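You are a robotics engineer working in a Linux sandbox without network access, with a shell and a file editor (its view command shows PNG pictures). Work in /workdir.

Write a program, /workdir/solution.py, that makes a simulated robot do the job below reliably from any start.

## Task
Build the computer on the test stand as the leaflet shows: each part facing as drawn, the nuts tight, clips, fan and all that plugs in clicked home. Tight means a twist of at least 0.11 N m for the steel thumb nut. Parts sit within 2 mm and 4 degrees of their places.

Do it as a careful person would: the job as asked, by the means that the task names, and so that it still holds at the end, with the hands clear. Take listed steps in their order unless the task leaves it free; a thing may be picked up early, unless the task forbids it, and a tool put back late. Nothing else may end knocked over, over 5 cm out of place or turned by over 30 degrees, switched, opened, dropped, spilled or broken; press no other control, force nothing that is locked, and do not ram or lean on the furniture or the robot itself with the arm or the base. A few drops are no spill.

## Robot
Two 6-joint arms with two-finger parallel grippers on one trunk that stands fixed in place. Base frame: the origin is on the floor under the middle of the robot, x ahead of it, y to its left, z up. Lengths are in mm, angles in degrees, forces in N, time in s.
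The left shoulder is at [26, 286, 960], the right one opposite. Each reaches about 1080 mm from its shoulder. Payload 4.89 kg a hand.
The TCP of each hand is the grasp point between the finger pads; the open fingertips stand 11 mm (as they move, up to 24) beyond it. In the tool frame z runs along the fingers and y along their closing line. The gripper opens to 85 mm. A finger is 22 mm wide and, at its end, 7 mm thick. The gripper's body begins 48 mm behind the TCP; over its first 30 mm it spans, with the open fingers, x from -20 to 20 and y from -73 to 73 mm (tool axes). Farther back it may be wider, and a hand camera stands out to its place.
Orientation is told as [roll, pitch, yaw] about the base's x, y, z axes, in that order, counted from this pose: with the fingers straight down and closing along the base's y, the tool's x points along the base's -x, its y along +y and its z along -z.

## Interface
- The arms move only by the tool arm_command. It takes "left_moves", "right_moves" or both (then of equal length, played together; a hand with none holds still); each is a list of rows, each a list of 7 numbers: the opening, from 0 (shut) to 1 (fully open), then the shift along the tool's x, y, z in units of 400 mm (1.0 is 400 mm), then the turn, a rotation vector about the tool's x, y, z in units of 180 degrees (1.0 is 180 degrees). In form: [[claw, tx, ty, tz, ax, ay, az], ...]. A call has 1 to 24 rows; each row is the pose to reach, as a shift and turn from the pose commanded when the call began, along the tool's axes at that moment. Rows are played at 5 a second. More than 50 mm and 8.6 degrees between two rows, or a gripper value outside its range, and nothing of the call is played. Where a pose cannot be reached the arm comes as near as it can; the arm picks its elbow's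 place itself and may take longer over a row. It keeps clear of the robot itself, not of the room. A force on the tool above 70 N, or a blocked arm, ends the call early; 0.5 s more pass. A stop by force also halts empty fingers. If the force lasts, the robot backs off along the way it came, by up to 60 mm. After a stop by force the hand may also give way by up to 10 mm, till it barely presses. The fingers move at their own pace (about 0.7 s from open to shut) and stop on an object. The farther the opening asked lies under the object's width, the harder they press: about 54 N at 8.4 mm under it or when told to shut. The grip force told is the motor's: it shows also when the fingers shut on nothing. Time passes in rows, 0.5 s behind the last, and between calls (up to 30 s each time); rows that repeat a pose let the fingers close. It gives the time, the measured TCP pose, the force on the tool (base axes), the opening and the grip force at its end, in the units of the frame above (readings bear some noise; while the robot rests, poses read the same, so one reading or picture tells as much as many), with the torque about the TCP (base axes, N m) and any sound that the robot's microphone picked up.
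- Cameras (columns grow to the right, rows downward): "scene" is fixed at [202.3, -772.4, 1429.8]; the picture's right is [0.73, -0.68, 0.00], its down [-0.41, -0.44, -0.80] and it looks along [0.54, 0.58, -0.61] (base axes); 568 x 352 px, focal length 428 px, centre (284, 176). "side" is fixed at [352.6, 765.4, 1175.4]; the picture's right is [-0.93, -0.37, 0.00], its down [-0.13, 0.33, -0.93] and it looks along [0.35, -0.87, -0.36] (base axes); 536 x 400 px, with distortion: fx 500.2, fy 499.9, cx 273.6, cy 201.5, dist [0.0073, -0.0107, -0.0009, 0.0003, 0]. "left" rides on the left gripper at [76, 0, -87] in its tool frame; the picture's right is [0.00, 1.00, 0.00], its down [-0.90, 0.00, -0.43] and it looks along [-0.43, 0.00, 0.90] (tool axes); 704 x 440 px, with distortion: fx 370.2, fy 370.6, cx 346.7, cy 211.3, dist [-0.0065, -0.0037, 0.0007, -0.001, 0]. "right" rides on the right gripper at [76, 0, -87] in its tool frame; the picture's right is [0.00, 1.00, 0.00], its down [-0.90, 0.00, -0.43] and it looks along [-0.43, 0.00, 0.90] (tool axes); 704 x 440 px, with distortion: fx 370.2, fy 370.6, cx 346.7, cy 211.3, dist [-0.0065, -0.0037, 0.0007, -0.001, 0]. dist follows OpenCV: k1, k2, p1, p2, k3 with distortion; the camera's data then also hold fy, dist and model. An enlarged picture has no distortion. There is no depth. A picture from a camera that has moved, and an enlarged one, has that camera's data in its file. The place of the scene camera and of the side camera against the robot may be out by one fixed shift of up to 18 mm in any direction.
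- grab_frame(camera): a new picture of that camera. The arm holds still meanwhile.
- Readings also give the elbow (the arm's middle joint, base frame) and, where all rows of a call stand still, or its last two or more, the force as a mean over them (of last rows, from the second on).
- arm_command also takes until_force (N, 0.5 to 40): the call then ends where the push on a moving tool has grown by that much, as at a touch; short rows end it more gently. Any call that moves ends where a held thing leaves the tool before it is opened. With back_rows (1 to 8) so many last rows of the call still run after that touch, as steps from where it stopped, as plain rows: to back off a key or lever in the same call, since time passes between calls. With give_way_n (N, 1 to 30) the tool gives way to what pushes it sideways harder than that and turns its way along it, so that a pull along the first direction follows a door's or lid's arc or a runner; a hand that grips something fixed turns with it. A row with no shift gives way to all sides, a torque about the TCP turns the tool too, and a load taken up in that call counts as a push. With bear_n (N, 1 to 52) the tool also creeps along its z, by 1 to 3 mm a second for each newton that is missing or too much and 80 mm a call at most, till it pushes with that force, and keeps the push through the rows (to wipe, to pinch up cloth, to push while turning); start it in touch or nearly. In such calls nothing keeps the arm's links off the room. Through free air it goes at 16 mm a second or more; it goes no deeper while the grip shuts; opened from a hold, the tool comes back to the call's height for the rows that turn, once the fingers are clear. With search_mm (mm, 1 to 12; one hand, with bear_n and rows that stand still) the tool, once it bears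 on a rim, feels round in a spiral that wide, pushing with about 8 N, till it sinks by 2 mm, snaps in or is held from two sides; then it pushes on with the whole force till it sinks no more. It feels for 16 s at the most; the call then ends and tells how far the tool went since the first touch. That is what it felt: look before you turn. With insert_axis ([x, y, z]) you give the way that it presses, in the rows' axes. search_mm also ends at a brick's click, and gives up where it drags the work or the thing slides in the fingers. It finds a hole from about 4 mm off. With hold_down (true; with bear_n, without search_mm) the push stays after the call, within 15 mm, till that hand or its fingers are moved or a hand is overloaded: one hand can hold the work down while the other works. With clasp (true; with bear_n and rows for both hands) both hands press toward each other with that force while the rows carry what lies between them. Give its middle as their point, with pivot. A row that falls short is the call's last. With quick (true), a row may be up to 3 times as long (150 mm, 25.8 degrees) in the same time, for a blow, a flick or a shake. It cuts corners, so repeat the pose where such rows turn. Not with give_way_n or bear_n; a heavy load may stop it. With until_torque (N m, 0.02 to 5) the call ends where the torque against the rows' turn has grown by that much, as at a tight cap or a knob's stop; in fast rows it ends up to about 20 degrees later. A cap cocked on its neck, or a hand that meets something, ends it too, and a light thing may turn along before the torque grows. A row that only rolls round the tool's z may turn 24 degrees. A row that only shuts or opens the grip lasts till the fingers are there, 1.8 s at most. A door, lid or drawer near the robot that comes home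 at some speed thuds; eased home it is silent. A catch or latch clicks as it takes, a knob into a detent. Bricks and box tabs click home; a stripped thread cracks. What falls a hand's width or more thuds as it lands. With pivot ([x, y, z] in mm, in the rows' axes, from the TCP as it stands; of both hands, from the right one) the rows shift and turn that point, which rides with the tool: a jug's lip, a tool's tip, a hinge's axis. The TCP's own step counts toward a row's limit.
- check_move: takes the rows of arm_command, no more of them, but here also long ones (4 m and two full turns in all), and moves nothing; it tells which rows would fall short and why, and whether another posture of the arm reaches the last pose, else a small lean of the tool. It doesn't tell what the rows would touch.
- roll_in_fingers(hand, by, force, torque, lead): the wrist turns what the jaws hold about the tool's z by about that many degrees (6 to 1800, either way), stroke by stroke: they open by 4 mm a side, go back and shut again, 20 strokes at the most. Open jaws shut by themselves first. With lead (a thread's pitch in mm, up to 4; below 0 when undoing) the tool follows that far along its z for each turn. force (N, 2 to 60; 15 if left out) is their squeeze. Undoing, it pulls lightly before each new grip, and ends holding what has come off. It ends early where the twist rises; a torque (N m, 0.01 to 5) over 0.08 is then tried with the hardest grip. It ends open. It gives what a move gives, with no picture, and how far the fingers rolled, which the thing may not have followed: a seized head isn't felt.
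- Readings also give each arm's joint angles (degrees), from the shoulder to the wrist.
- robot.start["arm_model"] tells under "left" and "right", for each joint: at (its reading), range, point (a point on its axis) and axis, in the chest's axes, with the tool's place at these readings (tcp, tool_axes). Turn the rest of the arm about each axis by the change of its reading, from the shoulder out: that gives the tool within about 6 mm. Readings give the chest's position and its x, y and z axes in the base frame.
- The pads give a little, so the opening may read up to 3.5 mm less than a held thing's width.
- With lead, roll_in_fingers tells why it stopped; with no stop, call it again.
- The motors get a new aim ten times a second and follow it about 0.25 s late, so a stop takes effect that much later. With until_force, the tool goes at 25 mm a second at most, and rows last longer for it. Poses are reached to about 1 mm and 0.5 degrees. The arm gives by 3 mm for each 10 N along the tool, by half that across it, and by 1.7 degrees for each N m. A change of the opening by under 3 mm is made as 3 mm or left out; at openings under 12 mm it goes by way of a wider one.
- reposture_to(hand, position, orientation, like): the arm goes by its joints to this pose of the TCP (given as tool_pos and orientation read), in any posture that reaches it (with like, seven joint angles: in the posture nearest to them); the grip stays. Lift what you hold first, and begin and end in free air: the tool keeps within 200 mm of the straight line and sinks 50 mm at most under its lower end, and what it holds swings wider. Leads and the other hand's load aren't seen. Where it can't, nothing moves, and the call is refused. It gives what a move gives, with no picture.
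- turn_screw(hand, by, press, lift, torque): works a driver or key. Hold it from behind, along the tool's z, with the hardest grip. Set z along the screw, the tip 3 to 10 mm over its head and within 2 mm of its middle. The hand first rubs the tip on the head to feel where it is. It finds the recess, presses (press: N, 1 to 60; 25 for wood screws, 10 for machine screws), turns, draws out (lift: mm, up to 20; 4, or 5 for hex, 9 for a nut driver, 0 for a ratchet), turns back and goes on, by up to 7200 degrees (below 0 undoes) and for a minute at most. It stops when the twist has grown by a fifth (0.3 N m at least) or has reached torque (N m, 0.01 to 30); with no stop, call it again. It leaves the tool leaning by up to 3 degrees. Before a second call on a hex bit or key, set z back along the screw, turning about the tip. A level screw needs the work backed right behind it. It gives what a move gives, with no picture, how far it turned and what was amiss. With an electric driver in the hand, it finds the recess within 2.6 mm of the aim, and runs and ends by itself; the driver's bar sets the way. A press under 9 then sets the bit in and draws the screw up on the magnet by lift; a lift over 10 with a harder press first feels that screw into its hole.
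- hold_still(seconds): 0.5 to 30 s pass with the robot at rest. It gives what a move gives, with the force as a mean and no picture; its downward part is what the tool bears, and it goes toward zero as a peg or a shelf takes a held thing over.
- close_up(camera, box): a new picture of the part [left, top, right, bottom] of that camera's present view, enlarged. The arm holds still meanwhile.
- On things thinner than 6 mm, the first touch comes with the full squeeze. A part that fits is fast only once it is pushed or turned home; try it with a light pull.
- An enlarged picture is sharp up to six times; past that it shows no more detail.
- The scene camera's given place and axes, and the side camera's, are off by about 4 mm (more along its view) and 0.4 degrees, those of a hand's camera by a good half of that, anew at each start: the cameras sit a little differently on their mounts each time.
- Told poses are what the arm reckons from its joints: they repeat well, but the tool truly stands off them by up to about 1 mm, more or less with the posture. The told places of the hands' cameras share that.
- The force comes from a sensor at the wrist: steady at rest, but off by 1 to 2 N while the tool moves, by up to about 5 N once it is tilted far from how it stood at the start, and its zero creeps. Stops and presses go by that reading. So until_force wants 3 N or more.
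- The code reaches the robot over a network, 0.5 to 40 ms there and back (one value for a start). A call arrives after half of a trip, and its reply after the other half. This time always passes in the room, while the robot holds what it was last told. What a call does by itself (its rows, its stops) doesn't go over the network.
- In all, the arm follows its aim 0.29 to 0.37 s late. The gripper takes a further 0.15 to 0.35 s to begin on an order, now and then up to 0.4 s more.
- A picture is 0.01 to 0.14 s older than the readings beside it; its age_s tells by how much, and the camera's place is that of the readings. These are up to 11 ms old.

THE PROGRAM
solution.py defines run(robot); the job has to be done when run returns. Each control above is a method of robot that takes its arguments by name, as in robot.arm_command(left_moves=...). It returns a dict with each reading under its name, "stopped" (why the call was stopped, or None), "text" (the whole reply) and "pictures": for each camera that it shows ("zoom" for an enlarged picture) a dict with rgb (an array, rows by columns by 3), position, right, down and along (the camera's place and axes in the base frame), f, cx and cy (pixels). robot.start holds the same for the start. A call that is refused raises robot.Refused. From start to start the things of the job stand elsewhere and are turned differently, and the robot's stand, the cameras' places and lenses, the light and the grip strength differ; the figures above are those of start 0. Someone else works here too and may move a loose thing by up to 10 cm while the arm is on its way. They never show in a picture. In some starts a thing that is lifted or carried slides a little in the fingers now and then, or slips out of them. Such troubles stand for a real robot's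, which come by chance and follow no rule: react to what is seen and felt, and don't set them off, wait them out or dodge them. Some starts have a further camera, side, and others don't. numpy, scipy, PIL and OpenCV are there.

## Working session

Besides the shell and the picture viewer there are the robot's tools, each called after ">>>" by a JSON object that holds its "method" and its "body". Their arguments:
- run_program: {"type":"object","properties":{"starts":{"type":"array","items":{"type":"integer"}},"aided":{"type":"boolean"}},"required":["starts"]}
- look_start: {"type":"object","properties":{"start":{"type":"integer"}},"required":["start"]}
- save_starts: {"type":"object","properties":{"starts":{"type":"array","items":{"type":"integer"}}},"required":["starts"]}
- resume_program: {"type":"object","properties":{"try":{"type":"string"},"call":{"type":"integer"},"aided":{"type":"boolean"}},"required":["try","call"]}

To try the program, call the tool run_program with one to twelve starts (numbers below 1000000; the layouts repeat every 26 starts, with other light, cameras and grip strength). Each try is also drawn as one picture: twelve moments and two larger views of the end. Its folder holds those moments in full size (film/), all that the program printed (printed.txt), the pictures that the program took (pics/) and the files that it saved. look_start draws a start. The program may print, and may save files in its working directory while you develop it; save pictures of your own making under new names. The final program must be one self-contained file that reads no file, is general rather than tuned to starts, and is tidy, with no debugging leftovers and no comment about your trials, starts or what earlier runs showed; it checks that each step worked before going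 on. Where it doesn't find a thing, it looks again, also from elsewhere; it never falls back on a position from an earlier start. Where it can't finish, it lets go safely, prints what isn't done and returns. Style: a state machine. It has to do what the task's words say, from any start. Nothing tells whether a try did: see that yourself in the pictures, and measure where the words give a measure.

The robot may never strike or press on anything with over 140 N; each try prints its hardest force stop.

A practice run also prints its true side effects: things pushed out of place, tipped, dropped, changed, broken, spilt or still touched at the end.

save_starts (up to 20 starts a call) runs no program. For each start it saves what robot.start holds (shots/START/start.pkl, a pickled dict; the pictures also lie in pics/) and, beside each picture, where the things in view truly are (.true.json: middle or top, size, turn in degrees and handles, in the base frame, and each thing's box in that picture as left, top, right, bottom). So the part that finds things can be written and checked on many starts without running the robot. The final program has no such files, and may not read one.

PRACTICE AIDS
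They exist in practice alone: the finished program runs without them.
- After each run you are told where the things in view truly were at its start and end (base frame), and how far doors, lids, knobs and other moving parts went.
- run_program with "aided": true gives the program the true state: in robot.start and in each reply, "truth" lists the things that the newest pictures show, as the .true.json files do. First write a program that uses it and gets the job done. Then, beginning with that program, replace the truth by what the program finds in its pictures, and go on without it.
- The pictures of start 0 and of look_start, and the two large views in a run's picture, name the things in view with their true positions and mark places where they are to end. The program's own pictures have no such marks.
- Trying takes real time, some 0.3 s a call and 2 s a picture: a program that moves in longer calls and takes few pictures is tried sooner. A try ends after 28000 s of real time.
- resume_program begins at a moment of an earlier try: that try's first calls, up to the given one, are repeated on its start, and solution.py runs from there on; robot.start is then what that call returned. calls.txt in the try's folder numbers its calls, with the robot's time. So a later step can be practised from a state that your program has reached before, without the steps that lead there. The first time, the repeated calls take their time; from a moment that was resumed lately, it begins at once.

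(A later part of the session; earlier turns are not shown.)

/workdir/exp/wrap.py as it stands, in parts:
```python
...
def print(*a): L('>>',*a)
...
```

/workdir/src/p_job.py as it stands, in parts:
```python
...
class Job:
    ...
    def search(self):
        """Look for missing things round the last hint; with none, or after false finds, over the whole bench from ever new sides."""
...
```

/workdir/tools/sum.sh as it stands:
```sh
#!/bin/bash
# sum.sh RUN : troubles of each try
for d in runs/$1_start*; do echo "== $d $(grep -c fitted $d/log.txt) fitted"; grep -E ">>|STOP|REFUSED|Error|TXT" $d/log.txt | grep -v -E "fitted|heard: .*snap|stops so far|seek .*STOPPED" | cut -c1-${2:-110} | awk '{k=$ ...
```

>>> {"method": "run_program", "body": {"starts": [110,112,70,72,73,74,75,77,78,79]}}

```text
start 110: the program ran to its end; ended at 2579 s after 1104 calls; force stops 0; side effects: none; picture: runs/059_start110/film.png
truly, at the start (base frame, mm): mainboard middle [924.0, 252.0, 768.0], turned -74.0 degrees; processor middle [701.0, 3.0, 756.0], turned -9.0 degrees; finned cooler middle [691.0, -134.0, 758.0], turned -170.0 degrees; steel thumb nut middle [831.0, -18.0, 751.0], turned 100.0 degrees; steel thumb nut middle [959.0, 46.0, 745.0], turned 83.0 degrees; steel thumb nut middle [887.0, -31.0, 751.0], turned 22.0 degrees; steel thumb nut middle [815.0, -173.0, 751.0], turned 101.0 degrees; storage stick middle [679.0, -358.0, 745.0], turned 30.0 degrees; cooler clip middle [639.0, -42.0, 746.0], turned 177.0 degrees; cooler clip middle [703.0, 295.0, 746.0], turned -34.0 degrees; cooler fan middle [685.0, -227.0, 747.0], turned -98.0 degrees; desktop memory module middle [890.0, -453.0, 764.0], turned -90.0 degrees; desktop memory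 module middle [890.0, -491.0, 764.0], turned -90.0 degrees; power module middle [1073.0, -397.0, 745.0], turned 164.0 degrees; network card middle [706.0, -454.0, 749.0], turned -56.0 degrees; graphics card middle [729.0, -547.0, 748.0], turned 172.0 degrees
truly, at the end (base frame, mm): mainboard middle [865.0, -120.0, 773.0], turned -90.0 degrees; processor middle [913.0, -98.0, 767.0], turned -90.0 degrees; finned cooler middle [913.0, -98.0, 788.0], turned 90.0 degrees; steel thumb nut middle [782.0, -17.0, 765.0], turned -55.0 degrees; steel thumb nut middle [948.0, -17.0, 765.0], turned 122.0 degrees; steel thumb nut middle [948.0, -223.0, 765.0], turned 152.0 degrees; steel thumb nut middle [782.0, -223.0, 765.0], turned -64.0 degrees; storage stick middle [863.0, -80.0, 767.0], turned -90.0 degrees; cooler clip middle [913.0, -52.0, 793.0], turned 94.0 degrees; cooler clip middle [913.0, -144.0, 793.0], turned -106.0 degrees; cooler fan middle [913.0, -98.0, 809.0], turned -90.0 degrees; desktop memory module middle [877.0, -172.0, 777.0], turned -90.0 degrees; desktop memory module middle [877.0, -194.0, 777.0], turned -90.0 degrees; power module middle [870.0, -220.0, 780.0], turned -90.0 degrees; network card middle [831.0, -70.0, 783.0], turned -90.0 degrees; graphics card middle [805.0, -95.0, 790.0], turned -90.0 degrees
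step 19 calls 1104 t 2579 real 2484 cpu 86 mem 407

start 112: the program ran to its end; ended at 3882 s after 1616 calls; force stops 0; side effects: none; picture: runs/059_start112/film.png
truly, at the start (base frame, mm): mainboard middle [873.0, 128.0, 769.0], turned -94.0 degrees; processor middle [689.0, -21.0, 756.0], turned -26.0 degrees; finned cooler middle [647.0, -134.0, 758.0], turned 146.0 degrees; steel thumb nut middle [934.0, -51.0, 751.0], turned 90.0 degrees; steel thumb nut middle [628.0, -26.0, 745.0], turned -38.0 degrees; steel thumb nut middle [679.0, 253.0, 757.0], turned 111.0 degrees; steel thumb nut middle [802.0, -151.0, 751.0], turned 63.0 degrees; storage stick middle [685.0, -299.0, 745.0], turned 101.0 degrees; cooler clip middle [700.0, 302.0, 746.0], turned -30.0 degrees; cooler clip middle [645.0, 291.0, 746.0], turned -84.0 degrees; cooler fan middle [650.0, -443.0, 747.0], turned -92.0 degrees; desktop memory module middle [890.0, -453.0, 764.0], turned -90.0 degrees; desktop memory module middle [890.0, -491.0, 764.0], turned -90.0 degrees; power module middle [662.0, -527.0, 745.0], turned 170.0 degrees; network card middle [906.0, -141.0, 750.0], turned 158.0 degrees; graphics card middle [941.0, -352.0, 777.0], turned -90.0 degrees
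truly, at the end (base frame, mm): mainboard middle [865.0, -120.0, 773.0], turned -90.0 degrees; processor middle [912.0, -98.0, 767.0], turned -90.0 degrees; finned cooler middle [913.0, -98.0, 788.0], turned 90.0 degrees; steel thumb nut middle [948.0, -17.0, 765.0], turned -168.0 degrees; steel thumb nut middle [782.0, -223.0, 765.0], turned -66.0 degrees; steel thumb nut middle [948.0, -223.0, 765.0], turned 88.0 degrees; steel thumb nut middle [782.0, -17.0, 765.0], turned 125.0 degrees; storage stick middle [863.0, -80.0, 767.0], turned -90.0 degrees; cooler clip middle [913.0, -52.0, 793.0], turned 134.0 degrees; cooler clip middle [913.0, -144.0, 793.0], turned -120.0 degrees; cooler fan middle [913.0, -98.0, 809.0], turned 179.0 degrees; desktop memory module middle [877.0, -175.0, 777.0], turned -90.0 degrees; desktop memory module middle [877.0, -189.0, 782.0], turned -90.0 degrees; power module middle [662.0, -527.0, 745.0], turned 170.0 degrees; network card middle [698.0, 155.0, 756.0], turned 124.0 degrees; graphics card middle [940.0, -352.0, 777.0], turned -90.0 degrees
step 12 calls 1616 t 3882 real 3677 cpu 169 mem 564

start 70: the program ran to its end; ended at 2374 s after 1038 calls; force stops 0; side effects: none; picture: runs/059_start70/film.png
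truly, at the start (base frame, mm): mainboard middle [908.0, 215.0, 769.0], turned -174.0 degrees; processor middle [706.0, 9.0, 756.0], turned -4.0 degrees; finned cooler middle [690.0, -100.0, 758.0], turned -86.0 degrees; steel thumb nut middle [736.0, 283.0, 745.0], turned 123.0 degrees; steel thumb nut middle [794.0, -43.0, 751.0], turned -5.0 degrees; steel thumb nut middle [621.0, -127.0, 745.0], turned -109.0 degrees; steel thumb nut middle [872.0, 27.0, 745.0], turned 51.0 degrees; storage stick middle [677.0, -479.0, 745.0], turned -112.0 degrees; cooler clip middle [632.0, 104.0, 746.0], turned -138.0 degrees; cooler clip middle [638.0, 5.0, 746.0], turned -29.0 degrees; cooler fan middle [668.0, -349.0, 747.0], turned 99.0 degrees; desktop memory module middle [890.0, -453.0, 764.0], turned -90.0 degrees; desktop memory module middle [890.0, -491.0, 764.0], turned -90.0 degrees; power module middle [674.0, -254.0, 745.0], turned 82.0 degrees; network card middle [892.0, -253.0, 747.0], turned 162.0 degrees; graphics card middle [881.0, -111.0, 754.0], turned 129.0 degrees
truly, at the end (base frame, mm): mainboard middle [864.0, -120.0, 773.0], turned -90.0 degrees; processor middle [912.0, -98.0, 767.0], turned -90.0 degrees; finned cooler middle [912.0, -98.0, 788.0], turned -90.0 degrees; steel thumb nut middle [948.0, -223.0, 765.0], turned 36.0 degrees; steel thumb nut middle [782.0, -223.0, 765.0], turned -115.0 degrees; steel thumb nut middle [948.0, -17.0, 765.0], turned -149.0 degrees; steel thumb nut middle [782.0, -17.0, 765.0], turned -134.0 degrees; storage stick middle [862.0, -80.0, 767.0], turned -90.0 degrees; cooler clip middle [912.0, -144.0, 793.0], turned -121.0 degrees; cooler clip middle [912.0, -52.0, 793.0], turned 119.0 degrees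; cooler fan middle [912.0, -98.0, 809.0], turned 0.0 degrees; desktop memory module middle [876.0, -172.0, 777.0], turned -90.0 degrees; desktop memory module middle [876.0, -193.0, 777.0], turned -90.0 degrees; power module middle [869.0, -220.0, 780.0], turned -90.0 degrees; network card middle [831.0, -69.0, 783.0], turned -90.0 degrees; graphics card middle [804.0, -94.0, 790.0], turned -90.0 degrees
step 19 calls 1038 t 2374 real 2357 cpu 55 mem 409

start 72: the program ran to its end; ended at 2431 s after 1076 calls; force stops 0; side effects: none; picture: runs/059_start72/film.png
truly, at the start (base frame, mm): mainboard middle [885.0, 155.0, 769.0], turned -90.0 degrees; processor middle [657.0, 32.0, 756.0], turned -6.0 degrees; finned cooler middle [670.0, -75.0, 758.0], turned 2.0 degrees; steel thumb nut middle [797.0, -113.0, 751.0], turned -150.0 degrees; steel thumb nut middle [750.0, 116.0, 757.0], turned 84.0 degrees; steel thumb nut middle [857.0, 308.0, 745.0], turned -27.0 degrees; steel thumb nut middle [718.0, 102.0, 757.0], turned -152.0 degrees; storage stick middle [674.0, -409.0, 745.0], turned 88.0 degrees; cooler clip middle [838.0, 15.0, 750.0], turned 134.0 degrees; cooler clip middle [740.0, 294.0, 746.0], turned -170.0 degrees; cooler fan middle [695.0, -198.0, 747.0], turned 13.0 degrees; desktop memory module middle [890.0, -453.0, 764.0], turned -90.0 degrees; desktop memory module middle [890.0, -491.0, 764.0], turned -90.0 degrees; power module middle [934.0, -76.0, 751.0], turned -69.0 degrees; network card middle [893.0, -167.0, 750.0], turned -133.0 degrees; graphics card middle [1097.0, -455.0, 748.0], turned -132.0 degrees
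truly, at the end (base frame, mm): mainboard middle [866.0, -120.0, 773.0], turned -90.0 degrees; processor middle [914.0, -98.0, 767.0], turned -89.0 degrees; finned cooler middle [913.0, -98.0, 788.0], turned -90.0 degrees; steel thumb nut middle [782.0, -223.0, 765.0], turned -79.0 degrees; steel thumb nut middle [948.0, -17.0, 765.0], turned 57.0 degrees; steel thumb nut middle [948.0, -223.0, 765.0], turned 1.0 degrees; steel thumb nut middle [782.0, -17.0, 765.0], turned 146.0 degrees; storage stick middle [864.0, -80.0, 767.0], turned -90.0 degrees; cooler clip middle [914.0, -52.0, 793.0], turned 68.0 degrees; cooler clip middle [914.0, -144.0, 793.0], turned -113.0 degrees; cooler fan middle [913.0, -98.0, 809.0], turned -90.0 degrees; desktop memory module middle [878.0, -172.0, 777.0], turned -90.0 degrees; desktop memory module middle [878.0, -193.0, 777.0], turned -90.0 degrees; power module middle [871.0, -220.0, 780.0], turned -89.0 degrees; network card middle [832.0, -69.0, 783.0], turned -90.0 degrees; graphics card middle [805.0, -94.0, 790.0], turned -90.0 degrees
step 19 calls 1076 t 2431 real 2380 cpu 60 mem 414

start 73: the program ran to its end; ended at 2741 s after 1148 calls; force stops 0; side effects: none; picture: runs/059_start73/film.png
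truly, at the start (base frame, mm): mainboard middle [921.0, 285.0, 768.0], turned -13.0 degrees; processor middle [693.0, 9.0, 756.0], turned 11.0 degrees; finned cooler middle [683.0, -96.0, 758.0], turned -117.0 degrees; steel thumb nut middle [781.0, -97.0, 751.0], turned 82.0 degrees; steel thumb nut middle [670.0, 313.0, 745.0], turned 81.0 degrees; steel thumb nut middle [761.0, 45.0, 745.0], turned -147.0 degrees; steel thumb nut middle [714.0, 281.0, 745.0], turned -162.0 degrees; storage stick middle [697.0, -431.0, 745.0], turned -112.0 degrees; cooler clip middle [631.0, 96.0, 746.0], turned 8.0 degrees; cooler clip middle [625.0, 29.0, 746.0], turned 140.0 degrees; cooler fan middle [683.0, -279.0, 747.0], turned 127.0 degrees; desktop memory module middle [890.0, -453.0, 764.0], turned -90.0 degrees; desktop memory module middle [890.0, -491.0, 764.0], turned -90.0 degrees; power module middle [768.0, -253.0, 748.0], turned -90.0 degrees; network card middle [893.0, -212.0, 750.0], turned -16.0 degrees; graphics card middle [882.0, -103.0, 754.0], turned 99.0 degrees
truly, at the end (base frame, mm): mainboard middle [865.0, -120.0, 773.0], turned -90.0 degrees; processor middle [913.0, -98.0, 767.0], turned -90.0 degrees; finned cooler middle [912.0, -98.0, 788.0], turned -90.0 degrees; steel thumb nut middle [948.0, -17.0, 765.0], turned -166.0 degrees; steel thumb nut middle [948.0, -223.0, 765.0], turned 47.0 degrees; steel thumb nut middle [782.0, -17.0, 765.0], turned -52.0 degrees; steel thumb nut middle [782.0, -223.0, 765.0], turned -127.0 degrees; storage stick middle [863.0, -80.0, 767.0], turned -90.0 degrees; cooler clip middle [913.0, -144.0, 793.0], turned -131.0 degrees; cooler clip middle [913.0, -52.0, 793.0], turned 118.0 degrees; cooler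 fan middle [912.0, -98.0, 809.0], turned 89.0 degrees; desktop memory module middle [877.0, -172.0, 777.0], turned -90.0 degrees; desktop memory module middle [877.0, -193.0, 777.0], turned -90.0 degrees; power module middle [869.0, -220.0, 780.0], turned -90.0 degrees; network card middle [831.0, -69.0, 783.0], turned -90.0 degrees; graphics card middle [804.0, -94.0, 790.0], turned -90.0 degrees
step 19 calls 1148 t 2741 real 2674 cpu 111 mem 426

start 74: the program ran to its end; ended at 2733 s after 1158 calls; force stops 1, the hardest at 70 N; side effects: none; picture: runs/059_start74/film.png
truly, at the start (base frame, mm): mainboard middle [976.0, 295.0, 768.0], turned 3.0 degrees; processor middle [673.0, 4.0, 756.0], turned -19.0 degrees; finned cooler middle [702.0, -102.0, 758.0], turned -105.0 degrees; steel thumb nut middle [635.0, 133.0, 745.0], turned -105.0 degrees; steel thumb nut middle [748.0, 181.0, 757.0], turned 55.0 degrees; steel thumb nut middle [766.0, 289.0, 745.0], turned -14.0 degrees; steel thumb nut middle [879.0, -77.0, 751.0], turned -94.0 degrees; storage stick middle [685.0, -359.0, 745.0], turned -83.0 degrees; cooler clip middle [776.0, 46.0, 746.0], turned -118.0 degrees; cooler clip middle [688.0, 301.0, 746.0], turned 166.0 degrees; cooler fan middle [715.0, -217.0, 747.0], turned 1.0 degrees; desktop memory module middle [877.0, -460.0, 764.0], turned -90.0 degrees; desktop memory module middle [877.0, -498.0, 764.0], turned -90.0 degrees; power module middle [989.0, -379.0, 745.0], turned 82.0 degrees; network card middle [783.0, -185.0, 754.0], turned -81.0 degrees; graphics card middle [888.0, -213.0, 754.0], turned 27.0 degrees
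truly, at the end (base frame, mm): mainboard middle [864.0, -120.0, 773.0], turned -90.0 degrees; processor middle [912.0, -97.0, 767.0], turned -90.0 degrees; finned cooler middle [912.0, -98.0, 788.0], turned -90.0 degrees; steel thumb nut middle [782.0, -223.0, 765.0], turned -30.0 degrees; steel thumb nut middle [782.0, -17.0, 765.0], turned -12.0 degrees; steel thumb nut middle [948.0, -223.0, 765.0], turned -62.0 degrees; steel thumb nut middle [948.0, -17.0, 765.0], turned 9.0 degrees; storage stick middle [862.0, -80.0, 767.0], turned -90.0 degrees; cooler clip middle [912.0, -52.0, 793.0], turned 130.0 degrees; cooler clip middle [912.0, -144.0, 793.0], turned -119.0 degrees; cooler fan middle [912.0, -98.0, 809.0], turned -91.0 degrees; desktop memory module middle [876.0, -172.0, 777.0], turned -90.0 degrees; desktop memory module middle [876.0, -193.0, 777.0], turned -90.0 degrees; power module middle [869.0, -220.0, 780.0], turned -90.0 degrees; network card middle [830.0, -69.0, 783.0], turned -90.0 degrees; graphics card middle [804.0, -94.0, 790.0], turned -90.0 degrees
step 19 calls 1158 t 2733 real 2762 cpu 90 mem 409

start 75: the program ran to its end; ended at 2649 s after 1128 calls; force stops 0; side effects: none; picture: runs/059_start75/film.png
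truly, at the start (base frame, mm): mainboard middle [906.0, 260.0, 768.0], turned -68.0 degrees; processor middle [711.0, 23.0, 756.0], turned -1.0 degrees; finned cooler middle [695.0, -106.0, 758.0], turned -86.0 degrees; steel thumb nut middle [734.0, 150.0, 757.0], turned 115.0 degrees; steel thumb nut middle [872.0, -43.0, 751.0], turned 60.0 degrees; steel thumb nut middle [826.0, -59.0, 751.0], turned -107.0 degrees; steel thumb nut middle [728.0, 325.0, 745.0], turned -67.0 degrees; storage stick middle [677.0, -272.0, 745.0], turned -12.0 degrees; cooler clip middle [663.0, 296.0, 746.0], turned 61.0 degrees; cooler clip middle [864.0, -113.0, 752.0], turned 106.0 degrees; cooler fan middle [654.0, -210.0, 747.0], turned 86.0 degrees; desktop memory module middle [890.0, -453.0, 764.0], turned -90.0 degrees; desktop memory module middle [890.0, -491.0, 764.0], turned -90.0 degrees; power module middle [870.0, -226.0, 751.0], turned 115.0 degrees; network card middle [929.0, -80.0, 750.0], turned -80.0 degrees; graphics card middle [892.0, -622.0, 748.0], turned -134.0 degrees
truly, at the end (base frame, mm): mainboard middle [866.0, -119.0, 773.0], turned -90.0 degrees; processor middle [913.0, -97.0, 767.0], turned -89.0 degrees; finned cooler middle [913.0, -98.0, 788.0], turned -90.0 degrees; steel thumb nut middle [948.0, -223.0, 765.0], turned 27.0 degrees; steel thumb nut middle [782.0, -17.0, 765.0], turned 84.0 degrees; steel thumb nut middle [948.0, -17.0, 765.0], turned 96.0 degrees; steel thumb nut middle [782.0, -223.0, 765.0], turned 63.0 degrees; storage stick middle [864.0, -79.0, 767.0], turned -90.0 degrees; cooler clip middle [914.0, -144.0, 793.0], turned 59.0 degrees; cooler clip middle [914.0, -52.0, 793.0], turned 105.0 degrees; cooler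 fan middle [913.0, -98.0, 809.0], turned -1.0 degrees; desktop memory module middle [877.0, -171.0, 777.0], turned -90.0 degrees; desktop memory module middle [877.0, -193.0, 777.0], turned -90.0 degrees; power module middle [870.0, -219.0, 780.0], turned -90.0 degrees; network card middle [832.0, -69.0, 783.0], turned -90.0 degrees; graphics card middle [805.0, -94.0, 790.0], turned -91.0 degrees
step 19 calls 1128 t 2649 real 2587 cpu 84 mem 422

start 77: the program ran to its end; ended at 2814 s after 1215 calls; force stops 0; side effects: none; picture: runs/059_start77/film.png
truly, at the start (base frame, mm): mainboard middle [969.0, 275.0, 770.0], turned -13.0 degrees; processor middle [710.0, 3.0, 756.0], turned 4.0 degrees; finned cooler middle [719.0, -109.0, 758.0], turned 53.0 degrees; steel thumb nut middle [749.0, 295.0, 745.0], turned 33.0 degrees; steel thumb nut middle [646.0, 33.0, 745.0], turned 8.0 degrees; steel thumb nut middle [829.0, 48.0, 745.0], turned 34.0 degrees; steel thumb nut middle [638.0, 242.0, 747.0], turned -114.0 degrees; storage stick middle [699.0, -422.0, 745.0], turned -80.0 degrees; cooler clip middle [698.0, 308.0, 746.0], turned -179.0 degrees; cooler clip middle [637.0, 296.0, 746.0], turned -176.0 degrees; cooler fan middle [678.0, -284.0, 747.0], turned -54.0 degrees; desktop memory module middle [890.0, -453.0, 764.0], turned -90.0 degrees; desktop memory module middle [890.0, -491.0, 764.0], turned -90.0 degrees; power module middle [697.0, -465.0, 752.0], turned -80.0 degrees; network card middle [1076.0, -452.0, 744.0], turned -57.0 degrees; graphics card middle [941.0, -352.0, 777.0], turned -90.0 degrees
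truly, at the end (base frame, mm): mainboard middle [865.0, -120.0, 773.0], turned -90.0 degrees; processor middle [913.0, -98.0, 767.0], turned -90.0 degrees; finned cooler middle [913.0, -98.0, 788.0], turned 90.0 degrees; steel thumb nut middle [948.0, -223.0, 765.0], turned -59.0 degrees; steel thumb nut middle [948.0, -17.0, 765.0], turned 5.0 degrees; steel thumb nut middle [782.0, -17.0, 765.0], turned 162.0 degrees; steel thumb nut middle [782.0, -223.0, 765.0], turned 155.0 degrees; storage stick middle [863.0, -80.0, 767.0], turned -90.0 degrees; cooler clip middle [913.0, -52.0, 793.0], turned 91.0 degrees; cooler clip middle [913.0, -144.0, 793.0], turned -120.0 degrees; cooler fan middle [913.0, -98.0, 809.0], turned -91.0 degrees; desktop memory module middle [877.0, -172.0, 777.0], turned -90.0 degrees; desktop memory module middle [877.0, -193.0, 777.0], turned -90.0 degrees; power module middle [870.0, -220.0, 780.0], turned -90.0 degrees; network card middle [831.0, -69.0, 783.0], turned -90.0 degrees; graphics card middle [804.0, -94.0, 790.0], turned -90.0 degrees
step 19 calls 1215 t 2814 real 2767 cpu 130 mem 485

start 78: the program ran to its end; ended at 2387 s after 1032 calls; force stops 0; side effects: none; picture: runs/059_start78/film.png
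truly, at the start (base frame, mm): mainboard middle [836.0, 263.0, 766.0], turned 94.0 degrees; processor middle [699.0, 20.0, 756.0], turned 1.0 degrees; finned cooler middle [685.0, -168.0, 758.0], turned 89.0 degrees; steel thumb nut middle [649.0, 299.0, 745.0], turned 78.0 degrees; steel thumb nut middle [627.0, -105.0, 745.0], turned 45.0 degrees; steel thumb nut middle [637.0, 115.0, 745.0], turned 32.0 degrees; steel thumb nut middle [632.0, -62.0, 745.0], turned 166.0 degrees; storage stick middle [693.0, -298.0, 745.0], turned -86.0 degrees; cooler clip middle [807.0, -142.0, 752.0], turned 101.0 degrees; cooler clip middle [638.0, 160.0, 746.0], turned 169.0 degrees; cooler fan middle [676.0, -454.0, 747.0], turned 30.0 degrees; desktop memory module middle [890.0, -453.0, 764.0], turned -90.0 degrees; desktop memory module middle [890.0, -491.0, 764.0], turned -90.0 degrees; power module middle [924.0, -538.0, 745.0], turned -109.0 degrees; network card middle [1029.0, -461.0, 744.0], turned -151.0 degrees; graphics card middle [719.0, -553.0, 748.0], turned -20.0 degrees
truly, at the end (base frame, mm): mainboard middle [866.0, -121.0, 773.0], turned -90.0 degrees; processor middle [913.0, -99.0, 767.0], turned -90.0 degrees; finned cooler middle [914.0, -99.0, 788.0], turned 90.0 degrees; steel thumb nut middle [948.0, -223.0, 765.0], turned 51.0 degrees; steel thumb nut middle [948.0, -17.0, 765.0], turned 99.0 degrees; steel thumb nut middle [782.0, -223.0, 765.0], turned 74.0 degrees; steel thumb nut middle [782.0, -17.0, 765.0], turned -102.0 degrees; storage stick middle [864.0, -81.0, 767.0], turned -90.0 degrees; cooler clip middle [914.0, -53.0, 793.0], turned 76.0 degrees; cooler clip middle [914.0, -145.0, 793.0], turned -15.0 degrees; cooler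 fan middle [914.0, -99.0, 809.0], turned -1.0 degrees; desktop memory module middle [878.0, -173.0, 777.0], turned -90.0 degrees; desktop memory module middle [878.0, -194.0, 777.0], turned -90.0 degrees; power module middle [871.0, -221.0, 780.0], turned -90.0 degrees; network card middle [832.0, -70.0, 783.0], turned -90.0 degrees; graphics card middle [805.0, -95.0, 790.0], turned -90.0 degrees
step 19 calls 1032 t 2387 real 2324 cpu 72 mem 398

start 79: the program ran to its end; ended at 2500 s after 1099 calls; force stops 0; side effects: none; picture: runs/059_start79/film.png
truly, at the start (base frame, mm): mainboard middle [866.0, 203.0, 769.0], turned -90.0 degrees; processor middle [711.0, 20.0, 756.0], turned 15.0 degrees; finned cooler middle [680.0, -163.0, 758.0], turned -180.0 degrees; steel thumb nut middle [663.0, 156.0, 757.0], turned 120.0 degrees; steel thumb nut middle [657.0, 288.0, 745.0], turned -19.0 degrees; steel thumb nut middle [744.0, 115.0, 757.0], turned 90.0 degrees; steel thumb nut middle [880.0, -108.0, 751.0], turned -22.0 degrees; storage stick middle [648.0, -66.0, 745.0], turned -102.0 degrees; cooler clip middle [778.0, 56.0, 746.0], turned -116.0 degrees; cooler clip middle [837.0, -191.0, 752.0], turned -97.0 degrees; cooler fan middle [672.0, -414.0, 747.0], turned -155.0 degrees; desktop memory module middle [890.0, -453.0, 764.0], turned -90.0 degrees; desktop memory module middle [890.0, -491.0, 764.0], turned -90.0 degrees; power module middle [706.0, -330.0, 745.0], turned 37.0 degrees; network card middle [934.0, -175.0, 750.0], turned -171.0 degrees; graphics card middle [725.0, -271.0, 757.0], turned -2.0 degrees
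truly, at the end (base frame, mm): mainboard middle [866.0, -120.0, 773.0], turned -90.0 degrees; processor middle [914.0, -98.0, 767.0], turned -89.0 degrees; finned cooler middle [914.0, -98.0, 788.0], turned 90.0 degrees; steel thumb nut middle [782.0, -223.0, 765.0], turned 118.0 degrees; steel thumb nut middle [948.0, -223.0, 765.0], turned -56.0 degrees; steel thumb nut middle [782.0, -17.0, 765.0], turned -152.0 degrees; steel thumb nut middle [948.0, -17.0, 765.0], turned 71.0 degrees; storage stick middle [864.0, -80.0, 767.0], turned -90.0 degrees; cooler clip middle [914.0, -52.0, 793.0], turned 119.0 degrees; cooler clip middle [914.0, -144.0, 793.0], turned -129.0 degrees; cooler fan middle [914.0, -98.0, 809.0], turned -179.0 degrees; desktop memory module middle [878.0, -172.0, 777.0], turned -90.0 degrees; desktop memory module middle [878.0, -193.0, 777.0], turned -90.0 degrees; power module middle [871.0, -220.0, 780.0], turned -90.0 degrees; network card middle [832.0, -70.0, 783.0], turned -90.0 degrees; graphics card middle [805.0, -95.0, 790.0], turned -90.0 degrees
step 19 calls 1099 t 2500 real 2495 cpu 60 mem 411
```

```bash
cd /workdir; bash tools/sum.sh 059 150 | cut -c1-600 | head -80
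```

```text
== runs/059_start110 19 fitted
[388] STOP stopped in row 7 (left hand): the held thing left the tool; the commanded pose is now the measured one
[579] STOP stopped in row 13 (right hand): the held thing left the tool; the commanded pose is now the measured one
[579] >> insert: the right arm was stopped: stopped in row 13 (right hand): the held thing left the tool; the commanded pose is now the measured one
== runs/059_start112 12 fitted
[158] STOP stopped in row 15 (right hand): the held thing left the tool; the commanded pose is now the measured one
[158] >> put_down: the right arm was stopped: stopped in row 15 (right hand): the held thing left the tool; the commanded pose is now the measured one
[289] >> pick: the thumb nut is no longer where it was
[487] >> insert: the nut slides over the thread, so it is upside down
   x2
[578] STOP stopped in row 23 (left hand): the held thing left the tool; the commanded pose is now the measured one
[578] TXT heard: thud
[578] >> put_down: the left arm was stopped: stopped in row 23 (left hand): the held thing left the tool; the commanded pose is now the measured one
[629] >> insert: the nut slides over the thread, so it is upside down
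   x3
[1260] >> check: the memory module is not in its seat
[1270] TXT heard: pop
[1290] STOP stopped in row 2 (right hand): the held thing left the tool; the commanded pose is now the measured one
[1290] >> insert: the right arm was stopped: stopped in row 2 (right hand): the held thing left the tool; the commanded pose is now the measured one
[1306] >> pick: the fingers did not shut on the part as planned
   x7
[1437] >> pick: the fingers met something on their way
[1469] >> pick: the fingers did not shut on the part as planned
   x9
[1614] >> not done: memory module, power module, network card, graphics card, diagnostic card, beeper, coin cell
== runs/059_start70 19 fitted
== runs/059_start72 19 fitted
== runs/059_start73 19 fitted
[105] STOP stopped in row 9 (right hand): the held thing left the tool; the commanded pose is now the measured one
[105] >> put_down: the right arm was stopped: stopped in row 9 (right hand): the held thing left the tool; the commanded pose is now the measured one
[176] STOP stopped in row 8 (right hand): the held thing left the tool; the commanded pose is now the measured one
[176] >> put_down: the right arm was stopped: stopped in row 8 (right hand): the held thing left the tool; the commanded pose is now the measured one
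[229] STOP stopped in row 11 (left hand): the held thing left the tool; the commanded pose is now the measured one
[229] >> insert: the right arm was stopped: stopped in row 11 (left hand): the held thing left the tool; the commanded pose is now the measured one
[525] >> pick: the thumb nut is no longer where it was
[1094] STOP stopped in row 9 (right hand): the held thing left the tool; the commanded pose is now the measured one
[1094] >> insert: the right arm was stopped: stopped in row 9 (right hand): the held thing left the tool; the commanded pose is now the measured one
== runs/059_start74 19 fitted
[929] STOP stopped in row 1 (right hand): the force on the tool passed its limit at 70 N (the readings are from after the stop); the commanded pose is
[929] >> pick: the right arm was stopped: stopped in row 1 (right hand): the force on the tool passed its limit at 70 N (the readings are from after t
== runs/059_start75 19 fitted
[268] >> pick: the thumb nut is no longer where it was
[643] STOP stopped in row 4 (right hand): the held thing left the tool; the commanded pose is now the measured one
[643] >> insert: the right arm was stopped: stopped in row 4 (right hand): the held thing left the tool; the commanded pose is now the measured one
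== runs/059_start77 19 fitted
[643] >> insert: the processor has not entered its seat
[682] >> pick: the fingers did not shut on the part as planned
[1085] >> pick: the graphics card is no longer where it was
== runs/059_start78 19 fitted
== runs/059_start79 19 fitted
[391] STOP stopped in row 1 (left hand): the held thing left the tool; the commanded pose is now the measured one
[393] >> tighten: the left arm was stopped: stopped in row 1 (left hand): the held thing left the tool; the commanded pose is now the measured one
```

```bash
cd /workdir; tools/lg 059_start112 1195 1345 175 | grep -v "register\|settle"
```

```text
[1195]      at [ 0.9 -0.2 11. ] [-0.   0.3 -0.3] F [ 3.6 -0.8  8.1] 
[1196]      at [ 0.6 -0.1  8.5] [-0.1  0.2  0.1] F [ 5.1 -0.8  8.2] 
[1197]      at [ 0.9 -0.3  6.3] [0.1 0.2 0.1] F [7.1 0.8 9.5] 
[1198]      at [ 0.9 -0.1  6.2] [-0.1  0.2  0.1] F [ 3.1 -1.4 12.6] 
[1199]      at [ 0.9 -0.3  5.9] [0.2 0.1 0.1] F [ 3.4  0.1 18.7] 
[1200] TXT heard: snap
[1200]      at [ 0.9 -0.3  0.3] [0.1 0.5 0.1] F [ 4.8  0.1 15.9] 
[1203] CHECK memory module step 11 t=3030 cpu=120 
[1204]   seat error [0.1 2.6 1. ]
[1208]   seat error [0.3 0.1 0.6]
[1208] >> memory module fitted
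[1208] CHOOSE  step 12 t=3037 cpu=120 
[1208] LOCATE memory module step 12 t=3037 cpu=120 
[1212]   relocate memory module True 0.87 [370.6  29.2   9.4][-0.5 -0.7 -1.1] moved [-2.4  2.   2.2] err 
[1212]   way_to_seat r11/t1/w6 in part [-0.   0.  50.7][180.  -0. -90.] 0.1s
[1212] PICK memory module step 12 t=3045 cpu=120 
[1214]   pregrasp [ 0.9  0.  -0.4] open 20.4
[1216]   feel {'until_force': 6} False [ 0.   0.6 -0. ] F [ 0.8 -1.   0.2]
[1217]   grips True 6.4 6.4
[1218]   grips True 6.4 6.4
[1218] INSERT memory module step 12 t=3057 cpu=120 r4/t0/w6 in part [-0.   0.  50.7][180.  -0. -90.]
[1225]   held 2 1.20 change in tool [-1.1 -0.  -0.1] [ 3.8 -1.   1. ]
[1228]   feel {'until_force': 4.0} True [ 0.8 -0.6 16.5] F [ 1.7 -0.9 -1.5]
[1229]      at [ 1.  -0.4 11.7] [ 0.3  0.5 -0.2] F [ 3.2 -0.1  6.4] 
[1230]      at [ 0.7 -0.   7.6] [ 0.2  0.  -0.2] F [3.  0.  4.2] 
[1231]      at [ 1.1 -0.4  6.3] [ 0.3  0.3 -0.2] F [ 3.  -0.3 10.6] 
[1232]      at [ 1.  -0.5  6.1] [ 0.2  0.2 -0.2] F [ 5.4 -1.5 11.7] 
[1234]      seek [ 0.9 -1.7  6. ] [ 0.8  0.3 -0.1] F [5.5 5.8 3.9] 
[1236]      seek [0.9 0.7 5.9] [-0.6  0.3 -0.3] F [ 2.2 -9.8  6.4] 
[1238]      seek [1.  0.1 5.9] [ 0.1  0.4 -0.2] F [ 0.3 -1.8  1.5] STOPPED
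[1240]      seek [ 0.9 -0.1  5.8] [ 0.1  0.3 -0.2] F [ 2.7 -1.2  1.2] STOPPED
[1242]      seek [ 1.  -0.6  5.8] [ 0.1  0.3 -0.2] F [ 0.6 -0.7  1.1] STOPPED
[1242]   seek True
[1243]      at [ 0.9 -0.6  5.6] [ 0.1  0.2 -0.2] F [ 1.3 -2.1  9.2] 
[1244]      at [ 0.8 -0.7  5.5] [ 0.1  0.1 -0.2] F [ 3.9 -1.4 13.5] 
[1245]      at [ 0.5 -0.8  4.8] [ 0.1 -0.2 -0.2] F [ 0.8 -1.9 17.1] 
[1246]      at [ 0.5 -0.8  4.7] [ 0.1 -0.2 -0.2] F [-0.4 -2.7 22. ] 
[1247]      at [ 0.4 -0.9  4.5] [ 0.2 -0.3 -0.2] F [ 2.9 -1.9 30.2] 
[1248]      at [ 0.9 -0.9  3.6] [-0.1 -0.1 -0.3] F [ 3.3 -2.3 36.3] 
[1249]      at [ 0.8 -1.   3.5] [-0.  -0.4 -0.3] F [ 3.5 -2.2 42. ] 
[1250]      at [ 0.8 -1.3  3.4] [-0.  -0.4 -0.2] F [ 0.9 -2.9 47.2] 
[1252] TXT heard: snap
[1255] CHECK memory module step 12 t=3127 cpu=121 
[1256]   seat error [0.3 2.2 4.9]
[1260]   seat error [ 0.3 -0.   4.3]
[1260] >> check: the memory module is not in its seat
[1260] CHOOSE memory module step 12 t=3133 cpu=121 
[1260] LOCATE memory module step 12 t=3133 cpu=121 
[1264]   relocate memory module True 0.73 [72.4 12.9 22.8][-0.5  4.1 -1.1] moved [ 1.  -0.5  1.8] err 
[1264]   way_to_seat r11/t4/w6 in part [-0.   0.  50.7][180.  -0. -90.] 0.0s
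[1264] PICK memory module step 12 t=3140 cpu=122 
[1266]   pregrasp [ 0.5 -0.1  0.2] open 20.4
[1268]   feel {'until_force': 6} False [ 0.9  0.1 -0.2] F [ 0.9 -0.9  0.4]
[1269]   grips True 6.4 6.4
[1270] TXT heard: pop
[1270]   grips True 6.4 6.4
[1270] INSERT memory module step 12 t=3152 cpu=122 r4/t0/w6 in part [-0.   0.  50.7][180.  -0. -90.]
[1277]   held 2 1.12 change in tool [-2.2 -0.2  0.7] [ 4.3 -2.7  1.3]
[1279]   feel {'until_force': 4.0} True [ 0.5  0.1 16.4] F [ 0.9 -0.6 -0.9]
[1280]      at [ 0.4  0.2 12.3] [-0.2 -0.2 -0.1] F [0.2 0.2 6.5] 
[1281]      at [ 0.5  0.1 11.1] [-0.2 -0.2 -0.1] F [ 2.5 -0.2  9.1] 
[1282]      at [ 0.7 -0.4  7.1] [-0.3 -0.  -0.2] F [3.5 0.  3.9] 
[1283]      at [ 0.7 -0.3  7. ] [-0.2 -0.1 -0.2] F [ 1.4 -0.2 10.7] 
[1285]      seek [ 0.7 -1.5  6.9] [ 0.2 -0.  -0.2] F [3.2 4.8 4.1] 
[1287]      seek [0.5 5.8 7. ] [-0.1 -0.  -0.2] F [0.9 1.5 3.5] 
[1289]      seek [0.6 3.  8.1] [ 0.3  0.4 -0.5] F [ 1.7  1.5 -1.1] STOPPED
[1290] STOP stopped in row 2 (right hand): the held thing left the tool; the commanded pose is now the measured one
[1290] >> insert: the right arm was stopped: stopped in row 2 (right hand): the held thing left the tool; the commanded pose is now the measured one
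[1291]      at [ 1.  -1.  34.4] [-0.2 -0.2  0.1] F [ 1.  -1.4 -0.7] 
[1291] CHOOSE  step 12 t=3194 cpu=122 
[1291] SEARCH  step 12 t=3194 cpu=122 
[1292]      at [  7.4 -12.7 121.2] [ 0.8 -3.1 76.3] F [ 0.1 -1.1 -0.3] 
[1294]      at [ -0.8  20.6 121.8] [ -8.4   0.6 -43.4] F [ 0.6 -1.7 -0.2] 
[1295]   discovered [('memory module', 0.87, [73, 13, 45])] missing []
[1295] CHOOSE  step 12 t=3202 cpu=130 
[1295] LOCATE memory module step 12 t=3202 cpu=130 
[1296]      at [-11.9  24.  102.7] [-12.7  -9.7 -28.2] F [ 0.8 -1.8 -0.4] 
[1298]      at [  9.  -25.5 101.5] [11.7 -6.6 44.9] F [ 1.7 -1.2 -1. ] 
[1299]   relocate memory module True 0.88 [74.1 13.1 27.9][-0.1 -7.5 -1.1] moved [-0.1  0.7 -1.3] err 
[1299]   way_to_seat r12/t8/w6 in part [ 0.  0. 52.][180.  -0. -90.] 0.1s
[1299] PICK memory module step 12 t=3215 cpu=131 
[1300]      at [-1.1 14.1 45.6] [-12.2  -2.6  -1.8] F [ 0.5 -1.  -0.2] 
[1301]   pregrasp [1.2 0.3 0.6] open 20.4
[1302]      at [ 0.9 12.7 36.4] [-11.9  -1.5  -1.7] F [ 0.  -1.  -0.2] 
[1303]      seek [-0.7  8.8  6.3] [-11.9  -1.5  -1.7] F [ 0.4 -1.1 -0.1] 
[1304]      at [-0.8  9.5  8.6] [-11.9  -1.6  -1.7] F [-0.7 -0.6  3.9] 
[1304]   grips False 0.0 6.4
[1305]      at [-0.8  9.6  8.8] [-11.9  -1.5  -1.7] F [ 0.1 -1.5 -0.4] 
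[1306]      at [ 1.1 14.1 46.2] [-11.9  -1.5  -1.7] F [ 0.1 -1.4 -0.3] 
[1306] >> pick: the fingers did not shut on the part as planned
[1307]      at [ 1.1 14.1 46.1] [-11.9  -1.5  -1.7] F [ 0.1 -1.5 -0.2] 
[1308]      at [ 1.9 19.6 85.8] [-11.9  -1.5  -1.7] F [ 0.6 -1.1 -0.8] 
[1308] CHOOSE memory module step 12 t=3234 cpu=131 
[1308] LOCATE memory module step 12 t=3234 cpu=131 
[1309]      at [-11.8  25.  101.1] [-12.7  -9.7 -28. ] F [ 0.2 -1.3 -0.8] 
[1311]      at [  9.1 -25.4  99.5] [11.7 -6.3 45. ] F [ 1.3 -0.8 -0.3] 
[1312]   relocate memory module True 0.92 [73.9 13.2 28.3][ 0.  -9.3 -1.1] moved [0.2 0.7 0.3] err 
[1312]   way_to_seat r13/t9/w6 in part [  0. -19.  52.][180.  -0. -90.] 0.1s
[1312] PICK memory module step 12 t=3240 cpu=131 
[1313]      at [-20.3  17.2  46.3] [-13.8  -2.7  -1.5] F [ 0.3 -1.   0.2] 
[1314]   pregrasp [ 0.6 -0.3  0.4] open 20.4
[1315]      at [-19.6  15.5  36.2] [-13.6  -1.6  -1.4] F [ 0.9 -1.6  0.2] 
[1316]      at [-18.2  16.   37.3] [-13.6  -1.6  -1.3] F [ 0.2 -1.6  0. ] 
[1317]      at [-19.5  15.5  36.3] [-14.1  -1.3  -1.8] F [-0.3 -1.6  0. ] 
[1318]      seek [-19.3  11.4   6.5] [-13.6  -1.6  -1.8] F [ 0.2 -1.4  2.4] 
[1319]      at [-19.5  11.7   7.9] [-13.6  -1.7  -1.3] F [-1.3 -0.9  5.3] 
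[1319]   grips False 0.0 6.4
[1320]      at [-19.5  11.8   8.1] [-13.6  -1.6  -1.3] F [ 0.  -1.7  0. ] 
[1321]      at [-18.5  17.   44.9] [-13.6  -1.6  -1.3] F [ 0.1 -1.8 -0.5] 
[1321] >> pick: the fingers did not shut on the part as planned
[1322]      at [-18.4  16.9  44.9] [-13.3  -1.2  -1.2] F [ 0.1 -1.9 -0.1] 
[1323]      at [-17.1  23.4  84.5] [-13.3  -1.2  -1.2] F [ 0.5 -1.6 -0.6] 
[1323] CHOOSE memory module step 12 t=3262 cpu=131 
[1323] LOCATE memory module step 12 t=3262 cpu=131 
[1324]      at [-11.3  25.6 101.9] [-12.6  -9.7 -28.5] F [ 0.9 -1.9 -0.2] 
[1326]      at [  9.7 -24.1 100.1] [12.2 -6.5 44.5] F [ 1.3 -0.7 -0.6] 
[1327]   relocate memory module True 1.11 [74.1 13.  28.3][  0.  -13.   -1.1] moved [-0.2  0.8 -0.2] err 
[1327]   way_to_seat r16/t13/w6 in part [ -0. -34.  53.][180.  -0. -90.] 0.1s
[1327] PICK memory module step 12 t=3268 cpu=132 
[1328]      at [-34.6  24.3  45.9] [-17.2  -2.6  -1.4] F [ 0.4 -1.6 -0.1] 
[1329]   pregrasp [ 0.4 -0.3  0.4] open 16.4
[1330]      at [-33.9  22.2  36.8] [-17.3  -1.8  -1.8] F [ 0.1 -0.9  0. ] 
[1331]      at [-34.4  21.2  35.9] [-17.3  -1.9  -1.3] F [ 0.  -1.2  0.4] 
[1332]      seek [-35.2  14.7   6.7] [-17.2  -2.1  -1.3] F [ 1.  -1.3  3.7] 
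[1333]      at [-35.1  15.2   7.1] [-17.   -1.9  -1.3] F [-1.3 -0.6  5.6] 
[1333]   grips False 0.0 6.4
[1334]      at [-34.9  15.3   7.1] [-17.   -1.7  -1.3] F [-0.4 -1.6 -0.1] 
[1335]      at [-34.1  23.1  43.3] [-17.   -1.7  -1.3] F [ 0.1 -1.6 -0.5] 
[1335] >> pick: the fingers did not shut on the part as planned
[1336]      at [-34.1  23.1  43.3] [-17.   -1.7  -1.3] F [ 0.1 -1.5 -0.3] 
[1337]      at [-33.   32.   82.2] [-17.   -1.7  -1.3] F [ 0.4 -1.5  0. ] 
[1337] CHOOSE memory module step 12 t=3289 cpu=132 
[1337] LOCATE memory module step 12 t=3289 cpu=132 
[1338]      at [-11.8  25.7 101.5] [-13.  -10.  -28.3] F [ 0.3 -1.5 -0.9] 
[1340]      at [  8.7 -23.3  99.9] [11.6 -6.4 44.8] F [ 2.  -1.4 -0.7] 
[1341]   relocate memory module True 0.99 [74.  13.1 28.3][ -0.1 -16.1  -1. ] moved [ 0.2  0.9 -0.2] err 
[1341]   way_to_seat r23/t16/w6 in part [  0. -26.  53.][180.  -0. -90.] 0.1s
[1341] PICK memory module step 12 t=3294 cpu=132 
[1342]      at [-25.9  28.6  44.6] [-20.4  -2.3  -1.3] F [-0.2 -1.9 -0.3] 
[1343]   pregrasp [ 0.2  0.1 -0.1] open 10.8
[1344]      at [-25.3  26.5  34.7] [-20.8  -1.9  -1.7] F [-0.2 -1.3  0.4] 
[1345]      at [-26.   25.6  34.7] [-20.5  -1.6  -1.2] F [-0.2 -0.9  0. ] 
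```

```bash
cd /workdir; tools/lg 059_start74 905 945 175 | grep -v "register"
```

```text
[905]      at [-0.1  0.1  5.2] [-0.  -0.1 -0. ] F [-0.2  0.4 13.3] 
[906]      at [-0.3  0.   4.6] [-0.1 -0.4 -0. ] F [-2.8 -0.5 19.4] 
[907]      at [-0.3  0.   4.5] [-0.1 -0.3 -0. ] F [-3.4 -0.8 21.9] 
[908]      at [-0.3 -0.1  4.4] [-0.  -0.4 -0. ] F [-0.2 -0.3 29.2] 
[909]      at [-0.3 -0.1  4.4] [-0.  -0.5 -0. ] F [-3.2 -0.6 36.5] 
[910]      at [-0.3 -0.1  4.3] [-0.1 -0.4 -0. ] F [-1.8 -0.2 41.6] 
[911]      at [-0.4 -0.2  4.1] [-0.1 -0.5  0.1] F [-2.8 -0.6 45.1] 
[912] TXT heard: snap
[915] CHECK memory module step 12 t=2192 cpu=72 
[916]   seat error [0.2 4.  1.1]
[920]   seat error [ 0.3 -0.5  0.5]
[920] >> memory module fitted
[920] CHOOSE  step 13 t=2199 cpu=72 
[920] LOCATE power module step 13 t=2199 cpu=72 
[924]   relocate power module True 0.71 [278.4 120.6   7.8][-177.9  -83.8  170.1] moved [0.5 0.3 2.2] err 
[924]   way_to_seat NONE 0.5s
[924]   way_to_nudge r20/t12 shift [  6.1 -14.8   0. ] 0.9s
[924]   way_aside r17/t10/w40R in part [20.1 -9.  16.6][  83.9   -1.1 -100.2] 1.3s
[924] PICK power module step 13 t=2209 cpu=74 
[926]   pregrasp [ 0.4 -0.  -0.5] open 54.0
[928]   feel {'until_force': 6} False [-0.8 -0.  -0.4] F [-2.1 -0.4 -0.1]
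[929] STOP stopped in row 1 (right hand): the force on the tool passed its limit at 70 N (the readings are from after the stop); the commanded pose is now the measured one
[929] >> pick: the right arm was stopped: stopped in row 1 (right hand): the force on the tool passed its limit at 70 N (the readings are from after the stop); the commanded p
[931] CHOOSE power module step 13 t=2224 cpu=74 
[931] LOCATE power module step 13 t=2224 cpu=74 
[935]   relocate power module True 0.67 [278.1 121.1   7.4][-178.9  -83.9  170.6] moved [ 0.7  0.3 -0.4] err 
[935]   way_to_seat NONE 0.0s
[935]   way_to_nudge r27/t24 shift [ 6.1 14.8  0. ] 1.2s
[935]   way_aside r24/t30/w36R in part [ 24.8 -16.6  15. ][  84.8   -3.  -120. ] 1.6s
[935] PICK power module step 13 t=2232 cpu=76 
[937]   pregrasp [ 0.2  0.  -0.2] open 50.0
[940]   feel {'until_force': 6} False [ 0.   0.4 -0.2] F [-1.9 -0.3 -0.6]
[941]   grips True 35.2 36.0
[942]   grips True 35.2 36.0
[942] PUT_DOWN power module step 13 t=2248 cpu=77 r31/t30/w36R in part [ 24.8 -16.6  15. ][  84.8   -3.  -120. ]
[945]   feel {'until_force': 4.0} True [ 1.1 -0.   6.5] F [-1.3  0.2  1.9]
```

```bash
cd /workdir; python - <<'E'
import re,glob,numpy as np,collections
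S=collections.defaultdict(list)
for f in glob.glob('runs/05[0-9]_*/log.txt')+glob.glob('runs/04[5-9]_*/log.txt'):
    st=''
    for l in open(f):
        m=re.match(r'\[\d+\] ([A-Z_]+) (.*?) step',l)
        if m: st=(m[1],m[2])
        m=re.search(r'\[(\d+)\]   held (\d) ([\d.]+) change in tool \[(.*?)\] \[(.*?)\]',l)
        if m and st[0]=='INSERT': S[st[1]].append((*map(float,m[4].split()),*map(float,m[5].split()),f[5:-8]+':'+m[1]))
for k,v in S.items():
    a=np.array([x[:6] for x in v]); 
    print(f'{k:16s}',len(a),'median',np.round(np.median(a,0),1),'p90',np.round(np.percentile(np.abs(a),90,0),1),'max',np.round(np.abs(a).max(0),1))
v=S['memory module']; print(sorted([(x[3],x[5],x[6]) for x in v if abs(x[3])>1.5]))
E
ls runs/059_start112/o | awk -F_ '$1>=1185 && $1<=1312' | tr '\n' ' '
```

```text
mainboard        44 median [ 0.  -0.1  0.   0.   0.  -0.1] p90 [1.3 0.9 1.3 0.4 0.7 0.4] max [2.4 1.5 2.9 0.8 2.9 0.6]
thumb nut        224 median [-0.1  0.   0.4  0.  -0.1  0. ] p90 [1.2 0.2 1.4 0.8 1.1 0.4] max [ 5.7  1.7  4.7  2.2 34.2  0.8]
processor        48 median [ 0.1 -0.1 -0.2  1.  -0.5  0. ] p90 [1.3 0.5 1.8 3.5 2.1 1.1] max [1.6 1.2 2.1 4.5 3.5 2. ]
storage stick    45 median [ 0.   0.   0.   0.  -0.3  0. ] p90 [1.2 0.4 1.  2.2 0.9 0.3] max [1.9 2.1 1.3 4.7 2.1 1.4]
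cooler           44 median [0.2 0.1 0.  0.  0.2 0. ] p90 [1.2 0.3 1.1 0.5 0.5 0.4] max [3.1 1.4 4.2 0.9 6.7 1.4]
cooler clip      84 median [ 0.2 -0.1  0.   0.1  0.2 -0.2] p90 [1.4 0.9 1.3 1.1 1.4 1.9] max [1.7 3.2 2.7 1.9 3.2 4.9]
fan              42 median [ 0.1  0.1  0.3  0.3 -0.1 -0.2] p90 [1.5 0.5 1.9 1.1 1.3 0.9] max [3.5 1.8 7.1 2.6 2.9 2.2]
memory module    92 median [ 0.1 -0.5 -0.4  0.9  0.   0. ] p90 [0.9 1.1 1.2 2.2 0.7 0.3] max [2.2 2.  2.2 4.3 2.7 1.3]
power module     39 median [ 0.3  0.  -0.4  0.   0.   0. ] p90 [2.  0.7 3.5 0.9 1.2 0.5] max [4.6 1.3 5.1 2.3 8.3 1. ]
network card     40 median [-0.2 -0.1  0.2  0.   0.4  0.2] p90 [1.3 0.2 1.7 0.4 1.1 0.5] max [2.5 0.3 5.4 1.8 4.5 0.8]
graphics card    39 median [0.3 0.  0.  0.  0.1 0. ] p90 [1.9 0.4 2.7 0.5 0.4 0.2] max [6.4 0.5 9.8 0.8 3.8 0.3]
diagnostic card  39 median [ 0.1 -0.1  0.   0.   0.1 -0.1] p90 [1.4 0.3 1.6 0.4 0.7 0.4] max [2.  0.4 2.4 0.8 1.1 1. ]
beeper           40 median [ 0.8  0.1 -0.6 -1.2 -1.1  0. ] p90 [1.7 0.7 2.4 2.3 2.7 1.4] max [2.3 1.  3.3 5.5 4.3 2.2]
coin cell        39 median [ 0.6  0.  -0.7  0.2  2.1 -0.2] p90 [1.2 0.2 2.  0.7 2.9 1.2] max [1.6 0.5 2.3 1.3 3.7 1.4]
[(-1.7, 0.0, '055_start94:801'), (1.6, -0.1, '049_start58:744'), (1.6, -0.1, '059_start78:694'), (1.7, -0.1, '059_start73:820'), (1.7, 0.0, '055_start86:817'), (1.7, 0.2, '055_start93:887'), (1.8, -0.1, '050_start71:845'), (1.8, 0.0, '056_start103:990'), (1.9, -0.0, '056_start97:850'), (2.0, -0.1, '049_start63:781'), (2.1, -0.3, '050_start85:1076'), (2.1, 0.0, '050_start83:802'), (2.2, -0.0, '059_start70:804'), (2.2, 0.1, '050_start82:814'), (2.3, -0.0, '049_start62:754'), (2.5, -0.1, '059_start77:930'), (2.8, -0.1, '059_start73:857'), (2.9, -0.1, '050_start81:895'), (3.3, -0.0, '049_start60:926'), (3.8, 1.0, '059_start112:1225'),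 (3.9, 0.0, '050_start76:771'), (4.3, 1.3, '059_start112:1277')]
1204_05_seat_memory_module.jpg 1208_06_seat_memory_module.jpg 1212_07_loc_memory_module.jpg 1214_08_pre_memory_module.jpg 1225_09_held_memory_module.jpg 1256_10_seat_memory_module.jpg 1260_11_seat_memory_module.jpg 1264_12_loc_memory_module.jpg 1266_13_pre_memory_module.jpg 1277_14_held_memory_module.jpg 1295_15_search.jpg 1299_16_loc_memory_module.jpg 1301_17_pre_memory_module.jpg 1312_18_loc_memory_module.jpg 
```

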